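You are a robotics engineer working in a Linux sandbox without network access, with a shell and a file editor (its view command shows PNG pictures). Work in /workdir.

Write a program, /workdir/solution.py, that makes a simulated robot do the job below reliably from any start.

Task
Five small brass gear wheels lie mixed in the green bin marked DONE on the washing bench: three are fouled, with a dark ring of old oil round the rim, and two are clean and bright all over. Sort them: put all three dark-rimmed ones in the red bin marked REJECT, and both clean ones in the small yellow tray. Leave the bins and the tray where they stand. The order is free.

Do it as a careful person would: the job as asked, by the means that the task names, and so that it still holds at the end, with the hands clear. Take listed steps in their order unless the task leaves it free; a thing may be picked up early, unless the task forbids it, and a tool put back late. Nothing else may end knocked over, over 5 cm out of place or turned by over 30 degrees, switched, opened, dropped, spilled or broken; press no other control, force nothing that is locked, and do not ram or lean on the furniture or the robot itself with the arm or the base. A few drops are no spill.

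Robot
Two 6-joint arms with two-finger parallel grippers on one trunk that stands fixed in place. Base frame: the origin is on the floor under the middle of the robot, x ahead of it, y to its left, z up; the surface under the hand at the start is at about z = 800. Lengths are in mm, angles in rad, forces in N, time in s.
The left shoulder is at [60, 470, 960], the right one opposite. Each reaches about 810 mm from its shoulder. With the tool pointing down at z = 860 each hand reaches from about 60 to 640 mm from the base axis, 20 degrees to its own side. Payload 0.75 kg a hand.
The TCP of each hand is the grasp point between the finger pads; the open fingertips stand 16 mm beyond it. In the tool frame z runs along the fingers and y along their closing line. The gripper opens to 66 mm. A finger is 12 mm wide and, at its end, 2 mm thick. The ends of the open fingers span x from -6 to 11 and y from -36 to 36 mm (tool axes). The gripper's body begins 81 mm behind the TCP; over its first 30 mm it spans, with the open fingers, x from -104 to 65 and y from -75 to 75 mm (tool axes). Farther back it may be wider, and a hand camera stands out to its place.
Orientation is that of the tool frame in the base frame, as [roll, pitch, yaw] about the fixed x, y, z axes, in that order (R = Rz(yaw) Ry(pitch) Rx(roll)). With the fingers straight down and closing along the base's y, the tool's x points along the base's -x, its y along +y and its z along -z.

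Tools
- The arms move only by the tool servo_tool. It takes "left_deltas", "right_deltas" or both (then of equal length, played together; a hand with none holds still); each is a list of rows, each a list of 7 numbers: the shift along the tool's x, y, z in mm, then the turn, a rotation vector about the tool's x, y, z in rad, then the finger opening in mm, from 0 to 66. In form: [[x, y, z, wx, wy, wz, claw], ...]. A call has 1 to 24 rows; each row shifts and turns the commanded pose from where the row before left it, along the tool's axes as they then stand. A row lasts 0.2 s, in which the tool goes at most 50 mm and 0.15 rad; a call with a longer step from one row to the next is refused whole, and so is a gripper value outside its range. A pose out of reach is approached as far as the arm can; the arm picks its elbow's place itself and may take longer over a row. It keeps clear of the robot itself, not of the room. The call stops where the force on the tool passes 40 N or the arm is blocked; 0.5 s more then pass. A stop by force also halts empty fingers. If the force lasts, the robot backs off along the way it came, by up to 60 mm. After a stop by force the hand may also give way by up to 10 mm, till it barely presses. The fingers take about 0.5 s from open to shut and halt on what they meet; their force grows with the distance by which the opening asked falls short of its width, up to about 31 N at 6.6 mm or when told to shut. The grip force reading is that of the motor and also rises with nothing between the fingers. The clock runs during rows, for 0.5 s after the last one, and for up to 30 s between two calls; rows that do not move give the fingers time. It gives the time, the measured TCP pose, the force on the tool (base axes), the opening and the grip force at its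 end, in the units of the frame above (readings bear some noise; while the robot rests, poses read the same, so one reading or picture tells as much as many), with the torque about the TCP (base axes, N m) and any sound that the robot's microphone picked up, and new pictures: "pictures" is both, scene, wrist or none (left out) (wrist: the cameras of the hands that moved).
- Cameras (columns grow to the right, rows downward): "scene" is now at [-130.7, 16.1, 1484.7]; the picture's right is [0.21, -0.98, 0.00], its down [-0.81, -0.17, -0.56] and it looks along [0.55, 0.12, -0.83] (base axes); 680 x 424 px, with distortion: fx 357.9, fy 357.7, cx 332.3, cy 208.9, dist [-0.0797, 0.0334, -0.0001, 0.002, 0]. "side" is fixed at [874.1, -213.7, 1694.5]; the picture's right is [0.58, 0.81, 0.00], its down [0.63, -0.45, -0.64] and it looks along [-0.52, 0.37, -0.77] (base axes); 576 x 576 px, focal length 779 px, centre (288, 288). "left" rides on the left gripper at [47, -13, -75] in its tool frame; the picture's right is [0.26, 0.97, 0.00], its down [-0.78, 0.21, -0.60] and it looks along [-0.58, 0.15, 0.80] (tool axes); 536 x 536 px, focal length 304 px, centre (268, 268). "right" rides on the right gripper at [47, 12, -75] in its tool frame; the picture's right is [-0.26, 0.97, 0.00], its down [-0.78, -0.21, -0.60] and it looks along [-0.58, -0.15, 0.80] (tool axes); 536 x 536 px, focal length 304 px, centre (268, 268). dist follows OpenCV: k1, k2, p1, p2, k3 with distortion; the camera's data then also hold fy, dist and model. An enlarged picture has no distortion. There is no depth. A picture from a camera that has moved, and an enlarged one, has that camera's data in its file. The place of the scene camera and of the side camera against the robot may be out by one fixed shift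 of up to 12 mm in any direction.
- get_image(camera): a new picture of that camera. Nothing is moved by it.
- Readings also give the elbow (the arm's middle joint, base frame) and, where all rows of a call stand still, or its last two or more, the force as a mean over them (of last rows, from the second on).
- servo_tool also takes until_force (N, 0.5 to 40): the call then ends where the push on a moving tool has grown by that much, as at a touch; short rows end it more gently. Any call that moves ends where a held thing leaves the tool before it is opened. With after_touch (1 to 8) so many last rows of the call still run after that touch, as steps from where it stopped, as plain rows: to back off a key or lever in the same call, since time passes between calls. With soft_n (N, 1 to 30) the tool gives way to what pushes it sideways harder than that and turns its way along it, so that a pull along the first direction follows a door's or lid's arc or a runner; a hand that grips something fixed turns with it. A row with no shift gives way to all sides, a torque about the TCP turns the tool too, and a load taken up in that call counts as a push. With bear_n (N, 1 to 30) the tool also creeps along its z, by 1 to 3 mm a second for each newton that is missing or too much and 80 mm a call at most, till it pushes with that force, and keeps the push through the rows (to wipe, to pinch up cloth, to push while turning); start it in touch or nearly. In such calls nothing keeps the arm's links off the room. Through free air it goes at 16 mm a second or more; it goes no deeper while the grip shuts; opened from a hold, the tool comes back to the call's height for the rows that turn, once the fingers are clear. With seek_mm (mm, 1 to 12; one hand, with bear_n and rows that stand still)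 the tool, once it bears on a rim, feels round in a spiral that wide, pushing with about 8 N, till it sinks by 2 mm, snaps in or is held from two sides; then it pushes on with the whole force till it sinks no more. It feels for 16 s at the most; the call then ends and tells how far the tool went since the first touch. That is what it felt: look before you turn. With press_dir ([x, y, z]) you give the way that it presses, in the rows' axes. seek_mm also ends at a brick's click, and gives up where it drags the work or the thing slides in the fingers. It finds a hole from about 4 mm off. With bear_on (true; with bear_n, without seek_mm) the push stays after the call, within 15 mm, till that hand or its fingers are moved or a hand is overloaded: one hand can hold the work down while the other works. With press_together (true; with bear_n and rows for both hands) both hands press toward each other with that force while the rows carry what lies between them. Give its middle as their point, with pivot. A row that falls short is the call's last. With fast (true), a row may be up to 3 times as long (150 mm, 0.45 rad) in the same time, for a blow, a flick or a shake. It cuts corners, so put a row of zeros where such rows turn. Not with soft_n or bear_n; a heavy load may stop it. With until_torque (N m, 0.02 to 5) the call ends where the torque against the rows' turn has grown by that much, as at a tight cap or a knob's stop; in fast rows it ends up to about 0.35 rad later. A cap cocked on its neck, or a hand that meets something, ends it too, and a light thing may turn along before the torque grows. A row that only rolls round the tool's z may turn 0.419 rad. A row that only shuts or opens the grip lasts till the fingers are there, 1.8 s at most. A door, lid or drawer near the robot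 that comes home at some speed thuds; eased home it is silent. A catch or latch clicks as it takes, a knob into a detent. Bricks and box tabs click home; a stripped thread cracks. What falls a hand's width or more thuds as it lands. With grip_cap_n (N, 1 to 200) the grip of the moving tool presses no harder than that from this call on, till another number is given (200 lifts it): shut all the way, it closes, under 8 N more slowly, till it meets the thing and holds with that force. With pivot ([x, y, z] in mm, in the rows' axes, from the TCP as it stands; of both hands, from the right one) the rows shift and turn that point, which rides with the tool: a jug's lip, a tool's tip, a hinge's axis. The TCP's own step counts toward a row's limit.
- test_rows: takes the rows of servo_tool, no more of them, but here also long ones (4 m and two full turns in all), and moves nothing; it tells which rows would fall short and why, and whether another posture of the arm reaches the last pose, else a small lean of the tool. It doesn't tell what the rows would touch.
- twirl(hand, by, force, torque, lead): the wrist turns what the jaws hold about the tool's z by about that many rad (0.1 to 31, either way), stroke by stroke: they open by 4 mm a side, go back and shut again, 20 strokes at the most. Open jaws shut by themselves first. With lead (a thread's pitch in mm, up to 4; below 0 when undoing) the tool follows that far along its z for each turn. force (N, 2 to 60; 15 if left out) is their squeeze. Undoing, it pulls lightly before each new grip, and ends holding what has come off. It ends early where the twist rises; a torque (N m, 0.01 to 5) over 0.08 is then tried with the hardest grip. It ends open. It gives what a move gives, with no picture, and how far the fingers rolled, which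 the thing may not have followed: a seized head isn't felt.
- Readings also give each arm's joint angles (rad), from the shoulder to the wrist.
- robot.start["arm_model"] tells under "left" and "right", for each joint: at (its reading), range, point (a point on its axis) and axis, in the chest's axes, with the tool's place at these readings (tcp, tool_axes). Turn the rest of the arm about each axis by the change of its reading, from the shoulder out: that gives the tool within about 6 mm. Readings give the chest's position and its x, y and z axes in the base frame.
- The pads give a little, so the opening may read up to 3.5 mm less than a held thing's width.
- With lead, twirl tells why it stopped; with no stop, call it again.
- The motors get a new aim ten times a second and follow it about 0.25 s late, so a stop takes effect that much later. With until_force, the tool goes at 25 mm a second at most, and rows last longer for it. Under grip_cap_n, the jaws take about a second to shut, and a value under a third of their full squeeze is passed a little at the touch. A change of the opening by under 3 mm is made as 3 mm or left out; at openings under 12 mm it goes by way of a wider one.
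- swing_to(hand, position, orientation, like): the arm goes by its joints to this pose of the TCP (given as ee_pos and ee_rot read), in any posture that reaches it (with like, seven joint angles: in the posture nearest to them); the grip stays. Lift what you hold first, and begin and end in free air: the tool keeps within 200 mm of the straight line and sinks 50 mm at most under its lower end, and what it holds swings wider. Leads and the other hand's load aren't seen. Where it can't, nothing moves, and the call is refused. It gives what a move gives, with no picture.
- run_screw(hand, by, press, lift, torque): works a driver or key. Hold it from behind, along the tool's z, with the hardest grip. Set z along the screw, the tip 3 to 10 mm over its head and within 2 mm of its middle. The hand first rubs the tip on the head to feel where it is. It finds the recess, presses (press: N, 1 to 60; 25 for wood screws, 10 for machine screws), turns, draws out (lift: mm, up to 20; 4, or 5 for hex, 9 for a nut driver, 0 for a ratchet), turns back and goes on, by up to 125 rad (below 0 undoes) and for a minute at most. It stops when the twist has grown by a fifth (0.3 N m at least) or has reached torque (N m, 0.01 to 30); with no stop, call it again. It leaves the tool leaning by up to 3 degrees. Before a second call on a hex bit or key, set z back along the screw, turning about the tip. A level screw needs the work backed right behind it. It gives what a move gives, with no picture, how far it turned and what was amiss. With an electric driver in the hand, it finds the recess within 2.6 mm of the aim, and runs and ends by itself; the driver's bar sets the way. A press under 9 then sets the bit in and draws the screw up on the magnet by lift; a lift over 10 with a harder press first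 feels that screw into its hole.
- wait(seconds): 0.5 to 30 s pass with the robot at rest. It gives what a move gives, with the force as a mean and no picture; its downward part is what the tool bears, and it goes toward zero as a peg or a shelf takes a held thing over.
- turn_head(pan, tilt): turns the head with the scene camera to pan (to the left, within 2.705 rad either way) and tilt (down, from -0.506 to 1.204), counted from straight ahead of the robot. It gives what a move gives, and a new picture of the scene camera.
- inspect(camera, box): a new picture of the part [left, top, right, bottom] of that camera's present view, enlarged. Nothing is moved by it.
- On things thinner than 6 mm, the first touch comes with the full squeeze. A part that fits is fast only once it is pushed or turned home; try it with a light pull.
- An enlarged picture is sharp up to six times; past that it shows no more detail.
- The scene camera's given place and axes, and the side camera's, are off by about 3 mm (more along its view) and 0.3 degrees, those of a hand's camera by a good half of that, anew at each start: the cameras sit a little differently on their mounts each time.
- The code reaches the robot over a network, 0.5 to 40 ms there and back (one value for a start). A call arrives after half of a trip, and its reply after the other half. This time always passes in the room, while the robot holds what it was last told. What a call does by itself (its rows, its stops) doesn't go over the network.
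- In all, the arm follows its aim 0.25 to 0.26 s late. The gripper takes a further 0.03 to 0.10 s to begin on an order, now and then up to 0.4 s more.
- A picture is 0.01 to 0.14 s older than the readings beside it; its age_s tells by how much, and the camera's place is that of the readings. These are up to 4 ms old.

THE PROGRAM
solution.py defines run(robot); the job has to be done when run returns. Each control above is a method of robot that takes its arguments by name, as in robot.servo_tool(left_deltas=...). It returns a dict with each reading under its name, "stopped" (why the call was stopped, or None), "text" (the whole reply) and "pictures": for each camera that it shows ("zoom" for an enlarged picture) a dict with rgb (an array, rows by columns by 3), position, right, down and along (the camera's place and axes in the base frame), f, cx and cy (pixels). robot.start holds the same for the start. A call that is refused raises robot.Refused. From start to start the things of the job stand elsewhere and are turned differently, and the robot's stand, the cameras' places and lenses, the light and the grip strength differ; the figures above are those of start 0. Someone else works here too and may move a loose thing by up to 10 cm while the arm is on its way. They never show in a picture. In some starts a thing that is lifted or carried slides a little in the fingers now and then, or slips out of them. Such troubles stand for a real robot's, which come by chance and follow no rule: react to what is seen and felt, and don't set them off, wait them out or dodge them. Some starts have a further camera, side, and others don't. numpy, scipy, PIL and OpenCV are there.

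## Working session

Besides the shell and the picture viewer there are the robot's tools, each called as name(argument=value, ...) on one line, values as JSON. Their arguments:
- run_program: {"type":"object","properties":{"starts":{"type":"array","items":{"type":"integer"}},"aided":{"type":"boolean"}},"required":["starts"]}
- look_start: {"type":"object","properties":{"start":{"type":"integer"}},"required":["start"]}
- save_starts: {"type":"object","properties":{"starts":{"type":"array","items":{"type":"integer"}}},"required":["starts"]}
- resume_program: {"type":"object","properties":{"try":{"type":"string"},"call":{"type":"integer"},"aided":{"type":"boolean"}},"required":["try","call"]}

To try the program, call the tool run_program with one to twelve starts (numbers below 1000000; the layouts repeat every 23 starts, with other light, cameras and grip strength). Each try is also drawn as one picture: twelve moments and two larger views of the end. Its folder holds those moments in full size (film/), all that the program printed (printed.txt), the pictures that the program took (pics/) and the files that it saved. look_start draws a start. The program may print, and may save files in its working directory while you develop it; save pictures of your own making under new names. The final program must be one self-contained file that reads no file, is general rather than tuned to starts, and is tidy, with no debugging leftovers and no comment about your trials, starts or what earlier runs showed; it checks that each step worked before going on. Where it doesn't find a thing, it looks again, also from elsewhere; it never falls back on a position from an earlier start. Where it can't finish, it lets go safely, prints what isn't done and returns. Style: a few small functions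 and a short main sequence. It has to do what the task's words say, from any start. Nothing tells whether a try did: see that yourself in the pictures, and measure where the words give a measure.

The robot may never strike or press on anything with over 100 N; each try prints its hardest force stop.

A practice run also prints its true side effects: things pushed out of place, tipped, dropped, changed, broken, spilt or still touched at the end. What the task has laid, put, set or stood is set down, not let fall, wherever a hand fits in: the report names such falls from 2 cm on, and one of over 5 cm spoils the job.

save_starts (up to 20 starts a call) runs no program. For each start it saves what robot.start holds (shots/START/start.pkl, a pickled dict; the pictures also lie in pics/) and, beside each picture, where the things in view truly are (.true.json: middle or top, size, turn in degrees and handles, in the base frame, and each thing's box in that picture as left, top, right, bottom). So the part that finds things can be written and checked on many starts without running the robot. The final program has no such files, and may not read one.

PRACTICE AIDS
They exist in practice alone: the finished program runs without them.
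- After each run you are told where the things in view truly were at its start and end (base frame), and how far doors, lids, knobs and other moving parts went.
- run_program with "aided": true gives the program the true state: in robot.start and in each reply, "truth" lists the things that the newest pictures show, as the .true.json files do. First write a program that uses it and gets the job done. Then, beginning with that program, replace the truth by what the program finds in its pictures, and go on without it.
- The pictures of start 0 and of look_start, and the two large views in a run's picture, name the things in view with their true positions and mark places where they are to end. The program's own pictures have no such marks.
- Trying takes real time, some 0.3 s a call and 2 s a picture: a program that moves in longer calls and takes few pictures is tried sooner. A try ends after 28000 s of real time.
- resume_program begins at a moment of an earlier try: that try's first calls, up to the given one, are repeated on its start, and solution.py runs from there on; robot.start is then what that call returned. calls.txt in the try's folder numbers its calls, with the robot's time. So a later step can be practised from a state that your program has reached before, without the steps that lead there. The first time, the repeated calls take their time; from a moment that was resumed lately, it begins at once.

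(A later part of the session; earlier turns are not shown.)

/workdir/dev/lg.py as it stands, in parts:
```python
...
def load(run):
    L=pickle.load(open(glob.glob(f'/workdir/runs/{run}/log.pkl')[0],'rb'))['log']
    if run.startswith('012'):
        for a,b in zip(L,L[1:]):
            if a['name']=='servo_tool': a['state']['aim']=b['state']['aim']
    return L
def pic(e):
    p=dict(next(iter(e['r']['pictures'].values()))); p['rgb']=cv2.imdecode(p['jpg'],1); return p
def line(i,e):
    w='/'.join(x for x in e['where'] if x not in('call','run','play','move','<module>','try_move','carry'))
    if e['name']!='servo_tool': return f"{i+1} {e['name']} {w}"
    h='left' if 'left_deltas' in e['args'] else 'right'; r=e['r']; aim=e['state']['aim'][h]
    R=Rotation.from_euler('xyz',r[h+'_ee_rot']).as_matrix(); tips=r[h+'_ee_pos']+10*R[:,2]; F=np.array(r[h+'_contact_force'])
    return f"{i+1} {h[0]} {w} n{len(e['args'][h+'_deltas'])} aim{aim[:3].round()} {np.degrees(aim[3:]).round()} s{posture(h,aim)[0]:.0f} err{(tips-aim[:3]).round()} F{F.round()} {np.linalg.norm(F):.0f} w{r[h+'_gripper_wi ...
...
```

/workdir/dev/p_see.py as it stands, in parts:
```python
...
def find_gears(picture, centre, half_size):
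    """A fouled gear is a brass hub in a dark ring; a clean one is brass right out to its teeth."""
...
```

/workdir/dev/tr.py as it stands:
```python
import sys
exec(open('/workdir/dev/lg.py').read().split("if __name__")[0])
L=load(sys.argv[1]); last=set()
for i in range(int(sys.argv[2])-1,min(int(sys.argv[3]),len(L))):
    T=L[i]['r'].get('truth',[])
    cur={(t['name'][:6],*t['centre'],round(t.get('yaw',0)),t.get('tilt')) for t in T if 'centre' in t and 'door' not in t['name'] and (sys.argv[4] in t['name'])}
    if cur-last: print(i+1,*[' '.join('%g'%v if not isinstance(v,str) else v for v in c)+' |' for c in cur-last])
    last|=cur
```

```bash
cd /workdir && cat dev/p_act.py
```

```text
# ---------------------------------------------------------------- moving an arm

CARRY_Z, LOOK_Z = BENCH_Z + 158, BENCH_Z + 58
PARK = {"left": np.array([230.0, 600, 1050, 0, 0, 0]), "right": np.array([230.0, -600, 1050, 0, 0, 0])}
SHUT_OPENING = 6.0


def at(pose, xy=None, z=None):
    return np.r_[pose[:2] if xy is None else xy, pose[2] if z is None else z, pose[3:]]


def steps_along(path):
    """The shift and the turn of the TCP from each pose to the next, in the tool's axes."""
    axes = tool_axes(np.array(path))
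    shifts = np.einsum("nji,nj->ni", axes[:-1], np.diff(tips(np.array(path)) - TCP_TO_TIPS * axes[..., 2], axis=0))
    return np.c_[shifts, Rotation.from_matrix(np.swapaxes(axes[:-1], 1, 2) @ axes[1:]).as_rotvec()]


class Arm:
    """Keeps track of the commanded pose (aim), since the rows count from it."""

    def __init__(self, robot, hand, scene):
        self.robot, self.hand, self.scene = robot, hand, scene
        self.reading, self.opening = robot.start, GRASP_OPENING
        self.aim = self.pose()

    def pose(self):
        axes = Rotation.from_euler("xyz", self.reading[f"{self.hand}_ee_rot"]).as_matrix()
        lean = axes[:2, 2] / np.sinc(np.arccos(np.clip(-axes[2, 2], -1, 1)) / np.pi)
        pose = np.r_[self.reading[f"{self.hand}_ee_pos"] + TCP_TO_TIPS * axes[:, 2], lean, 0]
        pose[:3] += pose[:3] - tips(pose)
        upright, way = tool_axes(pose).T @ axes, bearing(self.hand, pose)
        pose[5] = way + (np.arctan2(upright[0, 1], upright[0, 0]) - way + np.pi) % (2 * np.pi) - np.pi
        return pose

    def width(self):
        return self.reading[f"{self.hand}_gripper_width"]

    def play(self, path):
        """Takes the aim through the poses of the path and tells whether it got to the end."""
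        for first in range(0, len(path), 24):
            poses = path[first:first + 24]
            rows = [[*map(float, step), float(self.opening)] for step in steps_along([self.aim, *poses])]
            try:
                self.reading = self.robot.servo_tool(**{f"{self.hand}_deltas": rows}, pictures="none")
            except self.robot.Refused as refusal:
                raise Trouble(f"a move of the {self.hand} hand was refused") from refusal
            self.aim = self.pose() if self.reading["stopped"] else poses[-1]
            if self.scene.held and self.width() < 10:
                self.scene.held = None
                raise Trouble(f"the gear slipped out of the {self.hand} hand")
            if self.reading["stopped"]:
                return False
        return True

    def path_to(self, goal, stride, reach):
        """Poses along a line to the goal, a row apart and closer at both ends."""
        least = int(np.max(np.abs(goal - self.aim) / (stride, stride, stride, 0.08, 0.08, 0.12))) + 1
        for count in range(least, least + 60):
            shares = np.r_[0, (np.arange(count) + 0.5) / count, 1] if count > 1 else np.array([0, 1])
            line = self.aim + np.outer(shares, goal - self.aim)
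            path = np.array([eased(self.hand, pose, self.scene.back, reach) for pose in line])
            path += np.outer(1 - shares, self.aim - path[0])
            if np.all(np.linalg.norm(steps_along(path).reshape(-1, 2, 3), axis=-1) < (48, 0.145)):
                return path[1:]
        raise Trouble(f"the {self.hand} hand has no smooth way there")

    def move(self, goal, stride=36.0):
        """With the arm nearly straight, the joints' friction alone can stop a move; it then goes on, bent more."""
        for reach in MAX_STRETCH - np.array([0, 12, 24]):
            if self.play(self.path_to(goal, stride, reach)):
                return
            if posture(self.hand, self.aim)[0] < 560:
                break
        raise Trouble(f"the {self.hand} hand was stopped")

    def lower(self, goal):
        """Goes down to the goal by the readings, as the soft joints rest off the aim; returns how far short it ends."""
        def corrected(miss):
            return np.r_[self.aim[:3] + miss, goal[3:]]

        if np.linalg.norm(goal[:2] - self.pose()[:2]) > 4:
            self.move(corrected(np.r_[goal[:2] - self.pose()[:2], 0]), 15.0)
        self.move(at(corrected(goal[:3] - self.pose()[:3]), z=goal[2] - 6), 15.0)
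        for attempt in range(4):
            miss = np.clip(goal[:3] - self.pose()[:3], -12, 12)
            if np.linalg.norm(miss) < 2 or attempt > 1 and miss[2] > -3:
                break
            height = self.pose()[2]
            self.move(corrected(miss), 15.0)
            if miss[2] < -4 and self.pose()[2] > height + 0.35 * miss[2]:  # it bears on something
                break
        return self.pose()[2] - goal[2]

    def rise(self):
        if self.aim[2] < CARRY_Z - 1:
            self.move(at(self.aim, z=CARRY_Z), 20.0)

    def travel(self, goal):
        self.rise()
        self.move(at(goal, z=max(goal[2], CARRY_Z)))

    def park(self):
        """Takes the hand out to its side, with further tries if it is stopped on the way."""
        for _ in range(3):
            if np.abs(self.aim - PARK[self.hand]).max() > 1:
                with suppress(Trouble):
                    self.travel(PARK[self.hand])

    def set_opening(self, opening):
        self.opening = opening
        self.play([self.aim] * 3)

    def picture(self):
        """A picture of the hand camera, with the gear in the fingers blacked out."""
        picture = dict(self.robot.get_image(camera=self.hand)["pictures"][self.hand])
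        if self.scene.held:
            gear = tips(self.pose())
            radius = picture["f"] * 27 / np.linalg.norm(gear - picture["position"])
            centre = tuple(map(int, project(picture, gear)))
            picture["rgb"] = cv2.circle(picture["rgb"].copy(), centre, int(radius), (0, 0, 0), -1)
        return picture


# ---------------------------------------------------------------- looking

def shifted(picture, offset, drop=0.0):
    return {**picture, "position": picture["position"] + np.r_[offset, -drop]}


def scene_picture(robot, scene, pan=0.0):
    reply = robot.turn_head(pan=pan, tilt=0.8) if "head pan, tilt" in robot.start else robot.get_image(camera="scene")
    return shifted(reply["pictures"]["scene"], scene.offset)


def plausible(scene, gears):
    """The gears that lie over the bench and not in a wall."""
    return [gear for gear in gears if scene.back - 275 < gear.xy[0] < scene.back + 90
            and all(box.clearance(np.r_[gear.xy, 0]) > 3 for box in scene.found_boxes())]


def note_boxes(scene, picture, boxes):
    for box in boxes:
        pose, seen, wrong = find_box(picture, box)
        if wrong < 0.15 and seen > (0.5 if box.xy is None or np.linalg.norm(pose[:2] - box.xy) > 35 else 0.8):
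            scene.put_box(box, pose)


def zoom_on(robot, scene, picture, centre):
    """The gears in an enlarged picture of a square of the bench."""
    corners = np.array([(*(centre + (x, y)), GEAR_TOP_Z) for x in (-170, 170) for y in (-170, 170)])
    pixels = np.clip(project(picture, corners), 0, np.array(picture["rgb"].shape[1::-1]) - 1)
    if np.ptp(pixels, axis=0).min() < 20:
        return []
    zoom = robot.inspect(camera="scene", box=[int(v) for v in (*pixels.min(0), *pixels.max(0))])["pictures"]["zoom"]
    return plausible(scene, find_gears(shifted(zoom, scene.offset), centre, 160))


def survey(robot, scene, pan=0.0, places=()):
    """Finds the boxes with the scene camera, and the gears in and around them and at the further places."""
    picture = scene_picture(robot, scene, pan)
    note_boxes(scene, picture, scene.boxes.values())
    seen = []
    for centre in [*(box.xy for box in scene.found_boxes()), *places]:
        seen += [gear for gear in zoom_on(robot, scene, picture, centre)
                 if all(np.linalg.norm(gear.xy - other.xy) > 20 for other in seen if other.shows != "lump")]
    scene.note(seen)
    scene.landmarks = seen
    return seen


def look_at_gears(scene, arm):
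    """Returns the gears that the hand camera sees; from close by they may show at a slightly different height."""
    picture, pose = arm.picture(), arm.pose()
    for drop in (0, 7, -7):
        seen = plausible(scene, find_gears(shifted(picture, (0, 0), drop), pose[:2], 110))
        if scene.held or any(np.linalg.norm(gear.xy - pose[:2]) < 30 and gear.shows != "lump" for gear in seen):
            scene.align(seen, 1 if pose[2] > LOOK_Z + 40 else 2)
            return scene.note(seen)
    return scene.note(plausible(scene, find_gears(picture, pose[:2], 110)))


def look_at_box(scene, arm, box):
    """Refines the box's place by the hand camera and returns the gears seen in it."""
    picture = arm.picture()
    pose, _, wrong = fit_box(TopView(picture, box.xy, box.length + 40, 2.0), box)
    if wrong > 0.28:
        raise Trouble(f"the {box.colour} box isn't where it was")
    scene.put_box(box, pose)
    return scene.note([gear for gear in find_gears(picture, box.xy, box.length / 2) if box.holds(gear.xy, 10)])


def look(scene, arm, box):
    """The green bin is too like the bench from close by, so the gears alone are the landmarks there."""
    return look_at_gears(scene, arm) if box is None or box.colour == "green" else look_at_box(scene, arm, box)


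def peek(scene, arms, xy):
    """Looks down on a place with the camera of the nearer hand."""
    arm = take_turn(arms, "left" if xy[1] > 0 else "right")
    way = bearing(arm.hand, xy)
    arm.opening = 66
    with suppress(Trouble):
        arm.travel(np.r_[xy - 40 * spin(way)[:, 0], CARRY_Z + 30, 0, 0, way])
    picture = arm.picture()
    note_boxes(scene, picture, [box for box in scene.boxes.values() if box.xy is None])
    seen = plausible(scene, find_gears(picture, xy, 150))
    scene.note(seen)
    return seen


def take_turn(arms, hand):
    """Parks any other arm and returns this one."""
    for arm in arms.values():
        if arm.hand != hand:
            arm.park()
    return arms.get(hand)


def take_stock(robot, scene, arms):
    """Looks with the hands out of the way; whatever is missing then is looked for from closer by and farther round."""
    take_turn(arms, None)
    seen = [*survey(robot, scene)]
    for box in reversed(scene.found_boxes()):
        if not scene.complete():
            seen += peek(scene, arms, box.xy)
    for side in (1, -1):
        places = [np.array([scene.back - 120, side * y]) for y in (100, 350, 600)]
        if not scene.complete():
            take_turn(arms, None)
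            seen += survey(robot, scene, 0.4 * side, places)
        for xy in places:
            if not scene.complete():
                seen += peek(scene, arms, xy)
    scene.guess(seen)


# ---------------------------------------------------------------- taking a gear and setting it down

def hover(scene, arm, box, choose, limit):
    """Goes over the pose that choose(like) gives, looks, and chooses anew until the choice stands."""
    cost, pose = choose(arm.aim if scene.held else None)
    limit = np.clip(cost + 30, TOO_TIGHT, limit)
    for _ in range(4):
        if cost > limit:
            raise Trouble(f"the {arm.hand} hand has no room to get there")
        arm.travel(pose)
        if scene.held:
            note_boxes(scene, scene_picture(arm.robot, scene), [box])
        seen = look(scene, arm, box)
        before, (cost, pose) = pose, choose(pose)
        change = np.linalg.norm(pose[:2] - before[:2]) if cost <= limit else np.inf
        if change < 30:
            if abs(pose[5] - before[5]) > 0.15 or change > 10:
                arm.travel(pose)
            return pose, seen
    raise Trouble("the place keeps changing")


def pick_up(scene, arm, gear):
    """Takes the gear and returns the pose in which it was taken."""
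    box = scene.box_at(gear.xy)
    arm.opening = GRASP_OPENING
    pose, seen = hover(scene, arm, box, lambda like: best_pose(scene, arm.hand, [gear.xy], gear, like), HOPELESS)
    if gear not in seen:
        scene.gears.remove(gear)
        raise Trouble(f"the {gear.kind} gear isn't where it was")
    for _ in range(3):
        for z in (LOOK_Z - 4, GEAR_TOP_Z + 14):
            arm.move(at(pose, gear.xy, z), 20.0)
            if gear in look(scene, arm, box):
                break
        if np.linalg.norm(gear.xy - pose[:2]) > 25:
            raise Trouble(f"the {gear.kind} gear has moved")
        short = arm.lower(at(pose, gear.xy))
        scene.note(find_gears(arm.picture(), gear.xy, 15))
        off = (gear.xy - arm.pose()[:2]) @ spin(pose[5])
        if abs(off[0]) < 4.5 and abs(off[1]) < 6 and short < 4:
            break
    if short > 8:
        raise Trouble(f"something is in the way of the {arm.hand} hand")
    arm.set_opening(SHUT_OPENING)
    if not (12 if gear.shows == "lump" else 28) < arm.width() < 39:
        arm.set_opening(GRASP_OPENING)
        raise Trouble(f"the {arm.hand} hand missed the gear")
    scene.gears.remove(gear)
    scene.held = gear
    return pose


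def put_down(scene, arm, box, spots, grasp):
    """Sets the gear down at one of the spots, given in the box's axes, and looks whether it lies there."""
    pose, _ = hover(scene, arm, box, lambda like: best_release(scene, arm.hand, box.world(spots), grasp, like),
                    TOO_TIGHT)
    spot = box.local(pose[:2])
    arm.move(at(pose, z=LOOK_Z), 20.0)
    look(scene, arm, box)
    if np.linalg.norm(box.world(spot) - pose[:2]) > 25:
        raise Trouble(f"the {box.colour} box has moved")
    if arm.lower(at(pose, box.world(spot))) > 9:
        raise Trouble("something is in the way of the gear")
    gear, scene.held = scene.held, None
    gear.xy = arm.pose()[:2]
    scene.gears.append(gear)
    arm.set_opening(RELEASE_OPENING)
    arm.rise()
    arm.set_opening(66)
    if gear not in look(scene, arm, box) and gear.shows != "lump":
        scene.gears.remove(gear)
        raise Trouble(f"the {gear.kind} gear isn't seen where it was set down")


def put_back(scene, arm, grasp):
    """Lets the gear go where it was taken or, if the way there is blocked, as far down as the hand gets."""
    with suppress(Trouble):
        arm.travel(grasp)
    with suppress(Trouble):
        arm.lower(at(arm.aim, z=grasp[2]))
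    scene.held = None
    arm.set_opening(RELEASE_OPENING)


def note_mishap(scene, arm, trouble):
    print(f"Trouble: {trouble}.")
    scene.mishaps.append(at(arm.aim, z=GEAR_TOP_Z))


def carry(scene, arm, gear, box, spots):
    """Takes a gear to the box; where it can't be set down there, it goes back into the green bin."""
    grasp, green = pick_up(scene, arm, gear), scene.boxes["green"]
    for box, spots in [(box, spots)] * 2 + [(green, green.slots())] * 3:
        try:
            return put_down(scene, arm, box, spots, grasp)
        except Trouble as trouble:
            if not scene.held:
                raise
            note_mishap(scene, arm, trouble)
    put_back(scene, arm, grasp)
    raise Trouble("the gear went back to where it was")


# ---------------------------------------------------------------- the job

MOST_MOVES = 32


def try_move(scene, arms):
    """Makes the easiest move and tells whether it worked."""
    hand, gear, box, spots = next_move(scene)
    try:
        carry(scene, take_turn(arms, hand), gear, box, spots)
    except Trouble as trouble:
        note_mishap(scene, arms[hand], trouble)
        gear.failures += 1
        return False
    return True


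def report(scene):
    for colour, box in scene.boxes.items():
        if box.xy is None:
            print(f"Not done: the {colour} box wasn't found.")
    for kind, count in COUNT.items():
        done = sum(gear.kind == kind and gear not in scene.unsorted() for gear in scene.gears)
        print(f"{'Done' if done == count else 'Not done'}: {done} of {count} {kind} gears are in the {HOME[kind]} box.")


def run(robot):
    scene = Scene()
    arms = {hand: Arm(robot, hand, scene) for hand in SHOULDER}
    on_track = False
    for _ in range(MOST_MOVES):
        if not on_track or not scene.unsorted():
            take_stock(robot, scene, arms)
        if len(scene.found_boxes()) < len(scene.boxes) or not scene.unsorted():
            break
        on_track = try_move(scene, arms)
    take_turn(arms, None)
    report(scene)
```

```bash
cd /workdir && cat dev/hook.py && echo ------- && cat dev/miss.py && echo ------- && cat dev/base.py && echo ---- && cat dev/drop.py && echo ---- && cat dev/lg.py && ls runs | tail -40
```

```text
# ---- development hook
import sys as _sys, pickle as _pickle, traceback as _tb
np.set_printoptions(precision=1, suppress=True)
_LOG = []
class _Spy:
    def __init__(s, robot): s._r = robot; s.start = robot.start; s.Refused = robot.Refused
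    def __getattr__(s, name):
        f = getattr(s._r, name)
        def call(**k):
            r = f(**k)
            st = _state()
            if name == 'servo_tool' and st: st['aim'][next(n for n in k if n.endswith('_deltas'))[:-7]] = _sys._getframe(1).f_locals['poses'][-1].copy()
            e = {n: v for n, v in r.items() if n not in ('text', 'pictures')}
            e['pictures'] = {n: {**{a: b for a, b in p.items() if a != 'rgb'}, 'jpg': cv2.imencode('.png', np.asarray(p['rgb']))[1]} for n, p in r.get('pictures', {}).items()}
            _LOG.append(dict(name=name, args=k, r=e, where=[fr.name for fr in _tb.extract_stack()[:-1]][-5:], state=st))
            if r.get('stopped'): print('   STOP call', len(_LOG), r['stopped'][:150])
            return r
        return call
_ARMS = []
_init = Arm.__init__
def _arm_init(s, *a): _init(s, *a); _ARMS.append(s)
Arm.__init__ = _arm_init
def _state():
    if not _ARMS: return None
    sc = _ARMS[-1].scene
    return dict(aim={a.hand: a.aim.copy() for a in _ARMS[-2:]}, load={a.hand: sc.held is not None for a in _ARMS[-2:]}, gears=[(g.kind, g.xy.copy(), g.shows) for g in sc.gears], boxes={n: (None if b.xy is None else (*b.xy, b.yaw)) for n, b in sc.boxes.items()}, offset=sc.offset.copy(), back=sc.back)
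_run = run
def run(robot):
    _LOG.clear()
    try: _run(_Spy(robot))
    finally: _pickle.dump(dict(start_truth=robot.start.get('truth'), log=_LOG), open('log.pkl', 'wb'))
_next_move = next_move
def next_move(scene):
    m = _next_move(scene)
    print(len(_LOG), m[0], m[1].kind, m[1].xy.round(), '->', m[2].colour, m[2].world(m[3][0]).round() if len(m[3]) == 1 else '')
    return m
-------
# every closing of the fingers: width, true gear state, offset of the gear from the fingertips
import sys
exec(open('/workdir/dev/lg.py').read().split("if __name__")[0])
W=[]
for run in sorted(glob.glob('/workdir/runs/'+sys.argv[1])):
    run=run.split('/')[-1]; L=load(run); G=None
    for i,e in enumerate(L):
        for t in e['r'].get('truth',[]):
            if t['name']=='parts bin' and t['size'][0]>190: G=t
        if 'pick_up' in e['where'] and 'set_opening' in e['where']:
            h='left' if 'left_deltas' in e['args'] else 'right'
            if e['args'][h+'_deltas'][0][6]>10: continue
            w=e['r'][h+'_gripper_width']; r=L[i-2]['r']; R=Rotation.from_euler('xyz',r[h+'_ee_rot']).as_matrix(); tip=r[h+'_ee_pos']+10*R[:,2]
            T=[t for t in r.get('truth',[]) if 'pinion' in t['name'] and 'centre' in t]
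            if not T: continue
            t=min(T,key=lambda t:np.linalg.norm(t['centre']-tip))
            if 32.5<w<36 and t.get('tilt',0) in(0,180): W.append((t['name'][0],w)); continue
            d=(t['centre']-tip)@R; a=e['state']['aim'][h]
            print(run[4:],i+1,h[0],'w',w,t['name'][:4],'tilt',t.get('tilt'),'yaw',t.get('yaw'),'in green',(np.array(t['centre'][:2])-G['centre'][:2]),'off(tool)',d.round(),'pose',np.degrees(a[3:]).round())
for k in 'ob':
    w=[x for n,x in W if n==k]; print(k,len(w),np.percentile(w,[0,5,50,95,100]))
-------
import pickle, time
import numpy as np
from scipy.spatial.transform import Rotation as Rot
np.set_printoptions(precision=1, suppress=True)
DOWN = np.diag([-1., 1., -1.])
LOG = []
def rec(tag, r, **k):
    LOG.append(dict(tag=tag, r=r, **k))
def dump():
    pickle.dump(LOG, open('log.pkl', 'wb'))
def pose(r, h):
    return np.array(r[h + '_ee_pos']), Rot.from_euler('xyz', r[h + '_ee_rot']).as_matrix()
def rows_between(p0, R0, p1, R1, grip, step=30, turn=0.12):
    w = Rot.from_matrix(R0.T @ R1).as_rotvec()
    n = int(max(1, np.ceil(np.linalg.norm(p1 - p0) / step), np.ceil(np.linalg.norm(w) / turn)))
    rows = []
    for i in range(n):
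        R = R0 @ Rot.from_rotvec(w * i / n).as_matrix()
        rows.append([*map(float, R.T @ (p1 - p0) / n), *map(float, w / n), float(grip)])
    return rows
class Arm:
    def __init__(s, robot, h):
        s.robot, s.h = robot, h
        s.p, s.R = pose(robot.start, h)
    def go(s, p, R, grip=66, pictures='none', tag='', step=30, **k):
        p = np.array(p, float)
        rows = rows_between(s.p, s.R, p, R, grip, step)
        while rows:
            r = s.robot.servo_tool(**{s.h + '_deltas': rows[:24]}, pictures=pictures if len(rows) <= 24 else 'none', **k)
            rows = rows[24:]
        s.p, s.R = p, R
        q, Q = pose(r, s.h)
        print(tag, s.h, 't', r['t'], 'cmd', p, 'err', q - p, 'rot err', np.degrees(Rot.from_matrix(Q @ R.T).as_rotvec()), 'F', r[s.h + '_contact_force'], 'w', r[s.h + '_gripper_width'], r[s.h + '_grasp_force'], r['stopped'])
        rec(tag, r, p=p, R=R, h=s.h)
        return r
def ori(yaw=0, tilt=0, az=0):
    a = np.radians(az)
    return Rot.from_rotvec(np.radians(tilt) * np.array([np.sin(a), -np.cos(a), 0])).as_matrix() @ Rot.from_euler('z', yaw, degrees=True).as_matrix() @ DOWN
def proj(c, P):
    P = np.asarray(P, float) - c['position']
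    x, y, z = P @ c['right'], P @ c['down'], P @ c['along']
    x, y = x / z, y / z
    if 'dist' in c:
        k1, k2, p1, p2, k3 = c['dist']; r = x * x + y * y; g = 1 + k1 * r + k2 * r * r + k3 * r ** 3
        x, y = x * g + 2 * p1 * x * y + p2 * (r + 2 * x * x), y * g + p1 * (r + 2 * y * y) + 2 * p2 * x * y
    return np.stack([c['cx'] + c['f'] * x, c['cy'] + c.get('fy', c['f']) * y], -1)
----

# ---- practice experiment: let gears fall from the carrying height to see how they come to lie
_put_down = put_down
_DROPS = []
def put_down(scene, arm, box, spots, grasp):
    if len(_DROPS) < 4 and _DROPS.count(id(scene.held)) < 2 and (not _DROPS or _DROPS[-1] != id(scene.held) or len(_DROPS) % 2):
        rng = np.random.default_rng(int(abs(grasp[0] * 1000)))
        green = scene.boxes['green']
        goal = box.world(spots).mean(0)
        line = np.linspace(grasp[:2], goal, 200)
        if len(_DROPS) != 1 and green.holds(grasp[:2]) and not green.holds(goal):
            xy = line[np.flatnonzero(green.holds(line, rng.uniform(9, 20)))[-1]] if green.holds(line, 20).any() else line[0]
        else:
            xy = line[rng.integers(200)]
        _DROPS.append(id(scene.held))
        _, pose = best_release(scene, arm.hand, box.world(spots), grasp, grasp)
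        pose = grasp if pose is None else (grasp + pose) / 2
        arm.travel(at(pose, xy))
        arm.move(np.r_[arm.aim[:2] + xy - tips(arm.pose())[:2], arm.aim[2:]])
        print('   DROP at', tips(arm.pose()).round(), len(_LOG))
        arm.opening = 44
        arm.move(arm.aim + np.r_[8 * (goal - xy) / (np.linalg.norm(goal - xy) + 1), 0, 0, 0, 0])
        arm.set_opening(6)
    return _put_down(scene, arm, box, spots, grasp)
----
import sys,pickle
exec(open('/workdir/dev/p_see.py').read()+open('/workdir/dev/p_scene.py').read()+open('/workdir/dev/p_plan.py').read())
import glob
sys.path.insert(0,'/workdir/dev'); from mont import mont
np.set_printoptions(precision=1,suppress=True,linewidth=200)
def load(run):
    L=pickle.load(open(glob.glob(f'/workdir/runs/{run}/log.pkl')[0],'rb'))['log']
    if run.startswith('012'):
        for a,b in zip(L,L[1:]):
            if a['name']=='servo_tool': a['state']['aim']=b['state']['aim']
    return L
def pic(e):
    p=dict(next(iter(e['r']['pictures'].values()))); p['rgb']=cv2.imdecode(p['jpg'],1); return p
def line(i,e):
    w='/'.join(x for x in e['where'] if x not in('call','run','play','move','<module>','try_move','carry'))
    if e['name']!='servo_tool': return f"{i+1} {e['name']} {w}"
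    h='left' if 'left_deltas' in e['args'] else 'right'; r=e['r']; aim=e['state']['aim'][h]
    R=Rotation.from_euler('xyz',r[h+'_ee_rot']).as_matrix(); tips=r[h+'_ee_pos']+10*R[:,2]; F=np.array(r[h+'_contact_force'])
    return f"{i+1} {h[0]} {w} n{len(e['args'][h+'_deltas'])} aim{aim[:3].round()} {np.degrees(aim[3:]).round()} s{posture(h,aim)[0]:.0f} err{(tips-aim[:3]).round()} F{F.round()} {np.linalg.norm(F):.0f} w{r[h+'_gripper_width']}"+(' STOP' if r['stopped'] else '')
if __name__=='__main__':
    L=load(sys.argv[1]); a,b=int(sys.argv[2]),int(sys.argv[3])
    for i in range(a-1,min(b,len(L))):
        print(line(i,L[i]))
        if L[i]['r'].get('stopped'): print('   ',L[i]['r']['stopped'])
008_start1
008_start18
008_start2
008_start7
009_start0
009_start11
009_start15
009_start18
009_start19
009_start2
009_start22
009_start7
010_start10
010_start13
010_start16
010_start17
010_start18
010_start21
010_start22
010_start24
010_start25
010_start3
010_start34
010_start38
011_start41
011_start42
011_start43
011_start46
011_start50
011_start51
011_start55
011_start58
012_start43
012_start44
012_start46
012_start48
012_start50
012_start55
012_start57
012_start58
```

```bash
cd /workdir && cat > dev/miss2.py <<'EOF'
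import sys
exec(open('/workdir/dev/lg.py').read().split("if __name__")[0])
rows=[]
for run in sorted(glob.glob('/workdir/runs/'+sys.argv[1])):
    run=run.split('/')[-1]
    try: L=load(run)
    except Exception as ex: continue
    for i,e in enumerate(L):
        if 'pick_up' in e['where'] and 'set_opening' in e['where']:
            h='left' if 'left_deltas' in e['args'] else 'right'
            if e['args'][h+'_deltas'][0][6]>10: continue
            w=e['r'][h+'_gripper_width']; r=L[i-2]['r']; R=Rotation.from_euler('xyz',r[h+'_ee_rot']).as_matrix(); tip=r[h+'_ee_pos']+10*R[:,2]
            T=[t for t in L[i-1]['r'].get('truth',[]) if 'pinion' in t['name'] and 'centre' in t] or [t for t in r.get('truth',[]) if 'pinion' in t['name'] and 'centre' in t]
            if not T or not L[i-1]['r']['pictures']: continue
            t=min(T,key=lambda t:np.linalg.norm(t['centre']-tip))
            pitch=np.degrees(np.arcsin(R[2,0]))
            p=pic(L[i-1])
            seen=[g for g in find_gears(p,tip[:2],25) if np.linalg.norm(g.xy-tip[:2])<30]
            d=np.array(t['centre'])-tip
            fw=-R[:2,0]/np.linalg.norm(R[:2,0]); sd=np.array([-fw[1],fw[0]])
            s=' '.join(f"{g.shows}({(g.xy-tip[:2])@fw:.0f},{(g.xy-tip[:2])@sd:.0f})" for g in seen)
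            rows.append((pitch,f"{run[:3]}_{run[9:]}:{i+1} {h[0]} pitch {pitch:.0f} w {w} {t['name'][:4]} tilt {t.get('tilt')} true fw {d[:2]@fw:.0f} side {d[:2]@sd:.0f} dz {d[2]:.0f} seen {s}"))
rows.sort()
print(len(rows), np.percentile([r[0] for r in rows],[0,10,25,50,75,90,100]))
for p,s in rows:
    if abs(p)>float(sys.argv[2]): print(s)
EOF
time python3 dev/miss2.py '01*' 15
```

```text
240 [-39.8 -26.2 -19.   -7.2  -0.8   5.8  37.1]
011_58:249 l pitch -40 w 34.8 oily tilt 0 true fw 8 side 9 dz -5 seen 
010_10:115 r pitch -38 w 34.0 bras tilt 0 true fw 3 side 13 dz -3 seen teeth(1,3)
010_13:154 r pitch -38 w 32.6 oily tilt 0 true fw -9 side -6 dz -8 seen 
011_41:285 l pitch -37 w 35.3 oily tilt 0 true fw 0 side 0 dz -2 seen 
010_21:85 l pitch -37 w 34.3 oily tilt 0 true fw -9 side -0 dz -5 seen ring(2,0)
012_43:197 l pitch -37 w 6.3 bras tilt 0 true fw 14 side -7 dz -5 seen 
012_43:216 l pitch -37 w 5.2 bras tilt 0 true fw 14 side -6 dz -6 seen lump(-7,-4)
012_44:197 l pitch -36 w 35.7 oily tilt 0 true fw -5 side 0 dz -7 seen ring(0,-1)
011_41:165 l pitch -35 w 34.2 oily tilt 0 true fw 3 side 3 dz -7 seen ring(1,4)
010_10:91 l pitch -34 w 35.5 oily tilt 0 true fw -2 side -2 dz -4 seen ring(2,1)
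012_57:475 l pitch -32 w 34.3 oily tilt 180 true fw -6 side 6 dz -9 seen 
010_18:213 l pitch -32 w 35.0 oily tilt 0 true fw -4 side -0 dz -4 seen ring(-1,0)
011_51:286 l pitch -32 w 35.0 oily tilt 180 true fw -1 side 1 dz -4 seen teeth(-2,2)
010_18:191 r pitch -31 w 34.7 oily tilt 0 true fw 5 side 1 dz -1 seen ring(3,-3)
011_41:259 r pitch -31 w 34.6 oily tilt 0 true fw 5 side -4 dz -1 seen ring(-0,-2)
010_13:42 r pitch -31 w 35.0 bras tilt 0 true fw -7 side -3 dz -4 seen teeth(0,3)
010_10:44 l pitch -31 w 34.0 oily tilt 0 true fw 3 side 0 dz -2 seen ring(2,1)
012_48:267 l pitch -28 w 34.7 bras tilt 0 true fw 2 side 4 dz -1 seen teeth(-0,2)
010_18:159 l pitch -28 w 35.0 oily tilt 0 true fw -3 side 0 dz -1 seen ring(-1,0)
012_43:178 l pitch -28 w 12.2 bras tilt 0 true fw 10 side -2 dz -1 seen teeth(1,0)
011_41:235 l pitch -28 w 34.4 oily tilt 0 true fw 0 side -0 dz -7 seen ring(-1,1)
010_25:137 l pitch -27 w 34.6 bras tilt 0 true fw 3 side 1 dz -1 seen teeth(-3,1)
011_41:144 r pitch -27 w 34.8 bras tilt 0 true fw -10 side -2 dz -6 seen teeth(-4,1)
010_18:39 r pitch -26 w 34.7 bras tilt 0 true fw -11 side 3 dz -6 seen lump(-8,1)
011_51:225 l pitch -26 w 35.0 oily tilt 0 true fw -3 side -3 dz -4 seen ring(-1,-1)
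010_13:64 l pitch -26 w 34.1 oily tilt 0 true fw 7 side 3 dz -4 seen ring(3,4)
010_34:230 l pitch -25 w 34.7 bras tilt 0 true fw 2 side 11 dz -8 seen 
012_57:176 l pitch -25 w 39.5 oily tilt 180 true fw -10 side 0 dz -2 seen teeth(0,-3)
010_18:114 l pitch -24 w 34.6 oily tilt 0 true fw -2 side 1 dz -5 seen ring(-1,2)
011_58:117 l pitch -23 w 34.4 oily tilt 0 true fw -11 side 3 dz -6 seen ring(-3,-2)
010_13:98 r pitch -23 w 34.1 oily tilt 0 true fw -5 side -9 dz -4 seen ring(-1,-2)
011_46:299 l pitch -23 w 6.1 oily tilt 0 true fw 11 side -3 dz 0 seen lump(2,0)
011_50:35 r pitch -23 w 34.2 bras tilt 0 true fw -9 side -1 dz -5 seen teeth(-1,0)
012_44:122 l pitch -22 w 35.4 oily tilt 0 true fw -3 side 0 dz -1 seen ring(0,-1)
010_16:117 r pitch -22 w 34.7 bras tilt 0 true fw -10 side 1 dz -6 seen teeth(-3,0)
012_57:440 l pitch -22 w 34.6 oily tilt 180 true fw -15 side 5 dz -6 seen teeth(-4,2)
011_51:242 l pitch -22 w 34.2 oily tilt 180 true fw 0 side 1 dz -3 seen teeth(-1,-0)
012_55:298 l pitch -22 w 34.5 bras tilt 0 true fw 6 side -2 dz -3 seen teeth(1,-1)
011_43:31 l pitch -22 w 34.8 oily tilt 0 true fw 0 side -2 dz -4 seen ring(-2,3)
010_22:136 l pitch -22 w 35.1 bras tilt 0 true fw -11 side -5 dz -3 seen teeth(0,-3)
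012_58:394 l pitch -21 w 35.2 oily tilt 180 true fw -1 side -1 dz -2 seen 
011_42:114 r pitch -21 w 35.3 oily tilt 180 true fw 4 side -1 dz -2 seen teeth(1,-1)
012_43:31 l pitch -21 w 34.8 oily tilt 0 true fw 2 side -4 dz -5 seen ring(-0,1)
012_50:103 r pitch -21 w 34.2 bras tilt 0 true fw -8 side -2 dz -4 seen teeth(-1,-1)
012_58:305 l pitch -21 w 34.2 bras tilt 0 true fw 6 side 7 dz -4 seen teeth(-3,3)
012_46:34 l pitch -21 w 34.7 oily tilt 0 true fw -9 side -2 dz -6 seen ring(1,-0)
012_58:166 l pitch -21 w 34.4 oily tilt 0 true fw -6 side 3 dz -3 seen ring(-0,-2)
010_25:63 l pitch -20 w 34.6 oily tilt 0 true fw -7 side -1 dz -4 seen ring(-3,-1)
010_34:138 l pitch -20 w 34.6 oily tilt 0 true fw -5 side 8 dz -3 seen ring(0,-0)
012_55:183 l pitch -20 w 35.0 oily tilt 0 true fw -12 side 8 dz -5 seen ring(-3,3)
012_48:121 l pitch -20 w 35.5 oily tilt 180 true fw 6 side -3 dz -3 seen teeth(3,-2)
011_46:268 l pitch -20 w 33.5 oily tilt 0 true fw -11 side -2 dz -7 seen ring(-2,-0)
010_3:87 l pitch -20 w 35.1 oily tilt 0 true fw 5 side -3 dz -4 seen ring(3,5)
011_46:90 l pitch -20 w 34.7 oily tilt 0 true fw -12 side -4 dz -6 seen ring(-4,1)
011_42:160 r pitch -20 w 34.6 bras tilt 0 true fw 1 side 3 dz -1 seen teeth(-2,0)
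011_51:315 l pitch -20 w 34.7 bras tilt 0 true fw 0 side -1 dz -2 seen teeth(-1,-1)
012_44:221 r pitch -20 w 34.3 oily tilt 180 true fw -7 side 5 dz -5 seen 
012_55:258 l pitch -20 w 6.6 bras tilt 0 true fw -58 side -46 dz -5 seen 
012_48:44 l pitch -19 w 34.7 oily tilt 0 true fw -7 side 2 dz -4 seen ring(-0,-0)
011_50:170 r pitch -19 w 34.5 oily tilt 0 true fw 1 side 0 dz 0 seen ring(2,-1)
010_21:41 r pitch -19 w 35.0 bras tilt 0 true fw -7 side -0 dz -6 seen teeth(-3,-0)
012_58:212 l pitch -19 w 34.8 oily tilt 90 true fw 4 side -1 dz 9 seen lump(17,-1)
010_13:127 l pitch -19 w 35.6 oily tilt 0 true fw -1 side 1 dz -4 seen ring(-2,2)
011_51:34 l pitch -19 w 34.7 oily tilt 0 true fw -1 side -2 dz -4 seen ring(1,-0)
012_46:160 l pitch -19 w 34.4 bras tilt 0 true fw 2 side 1 dz 0 seen teeth(1,1)
010_17:132 r pitch -19 w 35.4 bras tilt 0 true fw 10 side 5 dz -3 seen teeth(1,-3)
012_48:353 l pitch -19 w 33.9 oily tilt 90 true fw 6 side 1 dz 8 seen 
012_44:268 r pitch -19 w 5.8 bras tilt 180 true fw 15 side 6 dz -3 seen 
012_48:177 l pitch -18 w 34.3 oily tilt 0 true fw 6 side 0 dz -2 seen 
012_57:500 l pitch -18 w 34.6 oily tilt 180 true fw -8 side -4 dz -2 seen 
012_43:129 l pitch -18 w 34.8 oily tilt 0 true fw 2 side -3 dz -1 seen lump(-4,-3)
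011_55:84 l pitch -18 w 34.1 oily tilt 180 true fw -8 side 6 dz -3 seen lump(1,-1)
012_44:173 l pitch -18 w 35.4 oily tilt 0 true fw -4 side 1 dz -2 seen ring(-1,0)
012_44:17 r pitch -17 w 35.4 bras tilt 0 true fw -5 side 0 dz -5 seen teeth(-2,-2)
012_55:275 l pitch -17 w 34.8 oily tilt 180 true fw -9 side 6 dz -3 seen lump(0,-1)
012_48:61 l pitch -17 w 35.5 oily tilt 0 true fw -3 side 0 dz -4 seen ring(2,-2)
012_55:83 l pitch -17 w 34.8 oily tilt 0 true fw -12 side 9 dz -3 seen ring(3,3)
011_42:44 r pitch -17 w 35.0 oily tilt 0 true fw -3 side 1 dz -3 seen ring(2,0)
011_46:499 l pitch -17 w 34.6 bras tilt 0 true fw -7 side 3 dz -4 seen teeth(-2,3)
011_50:317 r pitch -17 w 34.8 bras tilt 180 true fw 6 side 4 dz 0 seen 
012_46:97 l pitch -17 w 34.2 oily tilt 180 true fw 5 side -2 dz 0 seen teeth(2,1)
010_16:90 r pitch -16 w 34.5 oily tilt 0 true fw -0 side -2 dz -0 seen ring(0,-2)
010_24:111 r pitch -16 w 35.0 oily tilt 0 true fw -6 side 2 dz -3 seen ring(1,-0)
012_50:212 r pitch -16 w 34.5 oily tilt 0 true fw 2 side -0 dz 0 seen ring(3,-2)
010_3:62 l pitch -16 w 34.3 oily tilt 0 true fw -3 side 0 dz -5 seen ring(2,-2)
010_22:67 l pitch -16 w 34.4 oily tilt 0 true fw 3 side -5 dz 1 seen ring(0,1)
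011_58:207 l pitch -16 w 8.4 oily tilt 180 true fw 16 side 0 dz -12 seen 
010_13:179 l pitch -15 w 35.2 oily tilt 0 true fw 3 side 5 dz -4 seen ring(2,6)
010_3:162 l pitch -15 w 32.0 bras tilt 0 true fw 1 side -8 dz -1 seen teeth(3,-2)
012_43:107 l pitch -15 w 35.1 oily tilt 0 true fw 2 side -5 dz -6 seen ring(-0,-1)
011_46:351 l pitch 15 w 34.0 oily tilt 0 true fw -7 side 5 dz -2 seen ring(-4,1)
011_50:250 r pitch 17 w 34.2 bras tilt 180 true fw -3 side -8 dz 1 seen teeth(-0,-0)
012_43:153 r pitch 17 w 34.4 bras tilt 0 true fw -2 side -1 dz 2 seen teeth(-2,0)
011_43:409 r pitch 17 w 34.4 bras tilt 0 true fw -2 side -2 dz 2 seen teeth(-2,-1)
012_43:306 r pitch 17 w 34.8 bras tilt 0 true fw -3 side -2 dz 2 seen teeth(-3,-0)
012_44:290 r pitch 18 w 35.0 bras tilt 180 true fw -0 side -8 dz 1 seen teeth(-1,-2)
012_57:327 r pitch 18 w 34.3 bras tilt 0 true fw 5 side 2 dz -0 seen teeth(2,-0)
012_57:97 r pitch 20 w 34.3 bras tilt 0 true fw 5 side 3 dz -2 seen teeth(2,-1)
012_46:143 r pitch 22 w 34.2 bras tilt 0 true fw -4 side -3 dz -5 seen teeth(-2,-1)
010_38:122 r pitch 26 w 35.3 oily tilt 0 true fw 1 side -3 dz -1 seen ring(-0,1)
010_21:200 r pitch 34 w 35.4 bras tilt 0 true fw 4 side -10 dz -3 seen teeth(1,-1)
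012_43:280 l pitch 37 w 35.1 bras tilt 0 true fw 1 side 4 dz -6 seen teeth(-3,-1)
real	0m16.342s
user	0m13.602s
sys	0m1.542s
```

```bash
cd /workdir && cat runs/012_start58/printed.txt | head -60; cat > dev/st.py <<'EOF'
# the known gears whenever they change
import sys
exec(open('/workdir/dev/lg.py').read().split("if __name__")[0])
L=load(sys.argv[1]); last=None
for i,e in enumerate(L[:-1]):
    if not int(sys.argv[2])<=i+1<=int(sys.argv[3]): continue
    st=L[i+1]['state']
    s=' '.join(f"{k[0]}{sh[0]}({xy[0]:.0f},{xy[1]:.0f})" for k,xy,sh in st['gears'])
    key=[(k,sh,tuple((xy/15).round())) for k,xy,sh in st['gears']]
    if key!=last and e['name']!='servo_tool': print(line(i,e)[:70],'|',s)
    if e['name']!='servo_tool': last=key
EOF
python3 dev/st.py 012_start58 280 600 | cut -c1-190
```

```text
6 left fouled [453. 154.] -> red 
   DROP at [439. 234. 950.] 20
Trouble: the gear slipped out of the left hand.
62 left fouled [407. 178.] -> red 
   DROP at [409. 261. 951.] 76
Trouble: the gear slipped out of the left hand.
102 left fouled [439. 202.] -> red 
   DROP at [433. 225. 949.] 114
Trouble: the gear slipped out of the left hand.
156 left fouled [508. 118.] -> red 
   STOP call 167 stopped in row 7 (left hand): the held thing left the tool; the commanded pose is now the measured one
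Trouble: the gear slipped out of the left hand.
173 left fouled [496. 130.] -> red 
Trouble: the fouled gear has moved.
189 left fouled [436. 221.] -> red 
227 left clean [406. 116.] -> yellow 
   STOP call 238 stopped in row 7 (left hand): the held thing left the tool; the commanded pose is now the measured one
Trouble: the gear slipped out of the left hand.
244 left clean [399. 122.] -> yellow 
   STOP call 254 stopped in row 7 (left hand): the held thing left the tool; the commanded pose is now the measured one
Trouble: the gear slipped out of the left hand.
294 left clean [506. 178.] -> yellow 
318 left fouled [446. 140.] -> red 
341 right clean [360.  34.] -> yellow 
Trouble: the clean gear isn't where it was.
351 left fouled [415. 279.] -> red 
   STOP call 359 stopped in row 1 (left hand): the force on the tool passed its limit at 47 N (the readings are from after the stop); the commanded pose is now the mea
Trouble: the left hand was stopped.
365 left fouled [412. 279.] -> red 
   STOP call 369 stopped in row 7 (left hand): the force on the tool passed its limit at 54 N (the readings are from after the stop); the commanded pose is now the mea
Trouble: the left hand was stopped.
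375 left fouled [416. 283.] -> red 
   STOP call 395 stopped in row 7 (left hand): the held thing left the tool; the commanded pose is now the measured one
Trouble: the gear slipped out of the left hand.
401 left fouled [408. 295.] -> red 
Done: 3 of 3 fouled gears are in the red box.
Done: 2 of 2 clean gears are in the yellow box.Traceback (most recent call last):
  File "/workdir/dev/st.py", line 8, in <module>
    s=' '.join(f"{k[0]}{sh[0]}({xy[0]:.0f},{xy[1]:.0f})" for k,xy,sh in st['gears'])
  File "/workdir/dev/st.py", line 8, in <genexpr>
    s=' '.join(f"{k[0]}{sh[0]}({xy[0]:.0f},{xy[1]:.0f})" for k,xy,sh in st['gears'])
                                                             ^^^^^^^
ValueError: not enough values to unpack (expected 3, got 2)
```

```bash
cd /workdir && sed -i "s/s=' '.join(f\"{k\[0\]}{sh\[0\]}({xy\[0\]:.0f},{xy\[1\]:.0f})\" for k,xy,sh in st\['gears'\])/G=[(g[0],g[1],(g+('?',))[2]) for g in st['gears']]; s=' '.join(f\"{k[0]}{sh[0]}({xy[0]:.0f},{xy[1]:.0f})\" for k,xy,sh in G)/; s/for k,xy,sh in st\['gears'\]\]/for k,xy,sh in G]/" dev/st.py && python3 dev/st.py 012_start58 254 600 | cut -c1-190; python3 dev/tr.py 012_start58 250 440 pinion | tail -20 | cut -c1-250
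```

```text
256 turn_head take_stock/survey/scene_picture | c?(508,178) f?(416,279) f?(449,137) f?(402,399)
294 get_image take_stock/peek/picture | c?(506,178) f?(416,279) f?(449,139) f?(409,404) c?(360,34)
304 get_image pick_up/picture | c?(502,176) f?(416,279) f?(446,140) f?(409,403) c?(360,34)
308 turn_head put_down/put_down/hover/scene_picture | f?(416,279) f?(446,140) f?(409,403) c?(360,34)
318 get_image put_down/put_down/look/look_at_box/picture | f?(416,279) f?(446,140) f?(409,403) c?(360,34) c?(368,-109)
330 turn_head put_down/put_down/hover/scene_picture | f?(415,279) f?(409,403) c?(360,34) c?(368,-109)
331 get_image put_down/hover/look/look_at_box/picture | f?(415,279) f?(413,410) c?(360,34) c?(368,-109)
333 get_image put_down/put_down/look/look_at_box/picture | f?(415,279) f?(409,411) c?(360,34) c?(368,-109)
341 get_image put_down/put_down/look/look_at_box/picture | f?(415,279) f?(413,412) c?(360,34) c?(368,-109) f?(458,392)
344 get_image pick_up/hover/look/look_at_gears/picture | f?(415,279) f?(413,412) c?(368,-109) f?(458,392)
346 turn_head take_stock/survey/scene_picture | f?(415,279) f?(410,404) c?(368,-108) f?(456,385)
349 inspect take_stock/survey/zoom_on | f?(415,279) f?(407,403) c?(367,-106) f?(457,384)
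351 get_image take_stock/peek/picture | f?(415,279) f?(407,403) c?(367,-106) f?(457,384) c?(347,-86)
356 get_image pick_up/look/look_at_gears/picture | f?(412,279) f?(407,403) c?(367,-106) f?(457,384) c?(347,-86)
367 get_image pick_up/hover/look/look_at_gears/picture | f?(416,283) f?(406,403) c?(367,-106) f?(457,385) c?(347,-85)
377 get_image pick_up/hover/look/look_at_gears/picture | f?(417,270) f?(406,403) c?(367,-106) f?(463,385) c?(347,-86)
380 get_image pick_up/look/look_at_gears/picture | f?(411,275) f?(406,403) c?(367,-106) f?(463,385) c?(347,-86)
398 turn_head take_stock/survey/scene_picture | f?(401,412) c?(368,-106) f?(456,390) c?(348,-86)
401 inspect take_stock/survey/zoom_on | f?(401,412) c?(368,-106) f?(449,390) c?(348,-86) f?(408,295)
403 get_image pick_up/hover/look/look_at_gears/picture | f?(401,412) c?(368,-105) f?(454,392) c?(348,-86) f?(416,303)
406 get_image pick_up/look/look_at_gears/picture | f?(401,413) c?(368,-105) f?(454,393) c?(348,-85) f?(411,302)
414 turn_head put_down/put_down/hover/scene_picture | f?(398,412) c?(368,-105) f?(451,392) c?(348,-85)
415 get_image put_down/hover/look/look_at_box/picture | f?(407,417) c?(368,-105) f?(460,396) c?(348,-85)
417 get_image put_down/put_down/look/look_at_box/picture | f?(394,413) c?(368,-105) f?(451,393) c?(348,-85)
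425 get_image put_down/put_down/look/look_at_box/picture | f?(404,412) c?(368,-105) f?(454,396) c?(348,-85) f?(353,391)
427 turn_head take_stock/survey/scene_picture | f?(399,407) c?(368,-105) f?(448,392) c?(348,-85) f?(348,385)
338 oily p 462 391 812 78 0 |
339 oily p 454 389 812 85 0 | oily p 396 397 822 -9 90 |
358 brass  362 42 817 -165 90 |
359 oily p 395 397 822 -9 90 |
360 oily p 453 389 812 85 0 |
385 oily p 394 401 822 -11 90 | oily p 451 391 812 83 0 |
391 oily p 451 392 812 83 0 | oily p 394 402 822 -12 90 |
392 oily p 393 404 822 -12 90 | oily p 450 393 812 82 0 |
394 oily p 411 274 808 -111 180 |
395 oily p 409 303 808 -110 180 | oily p 391 407 822 -14 90 | oily p 446 394 812 80 0 |
411 oily p 411 304 809 -107 178 |
412 oily p 418 294 945 -108 175 |
413 oily p 369 389 954 -17 175 |
416 oily p 365 391 863 -17 177 |
418 oily p 346 392 855 -17 178 |
419 oily p 351 387 813 -16 177 |
420 oily p 350 387 812 -17 180 |
421 oily p 348 387 812 -17 179 |
422 oily p 348 387 812 -17 180 |
423 oily p 348 388 812 -18 180 |
```

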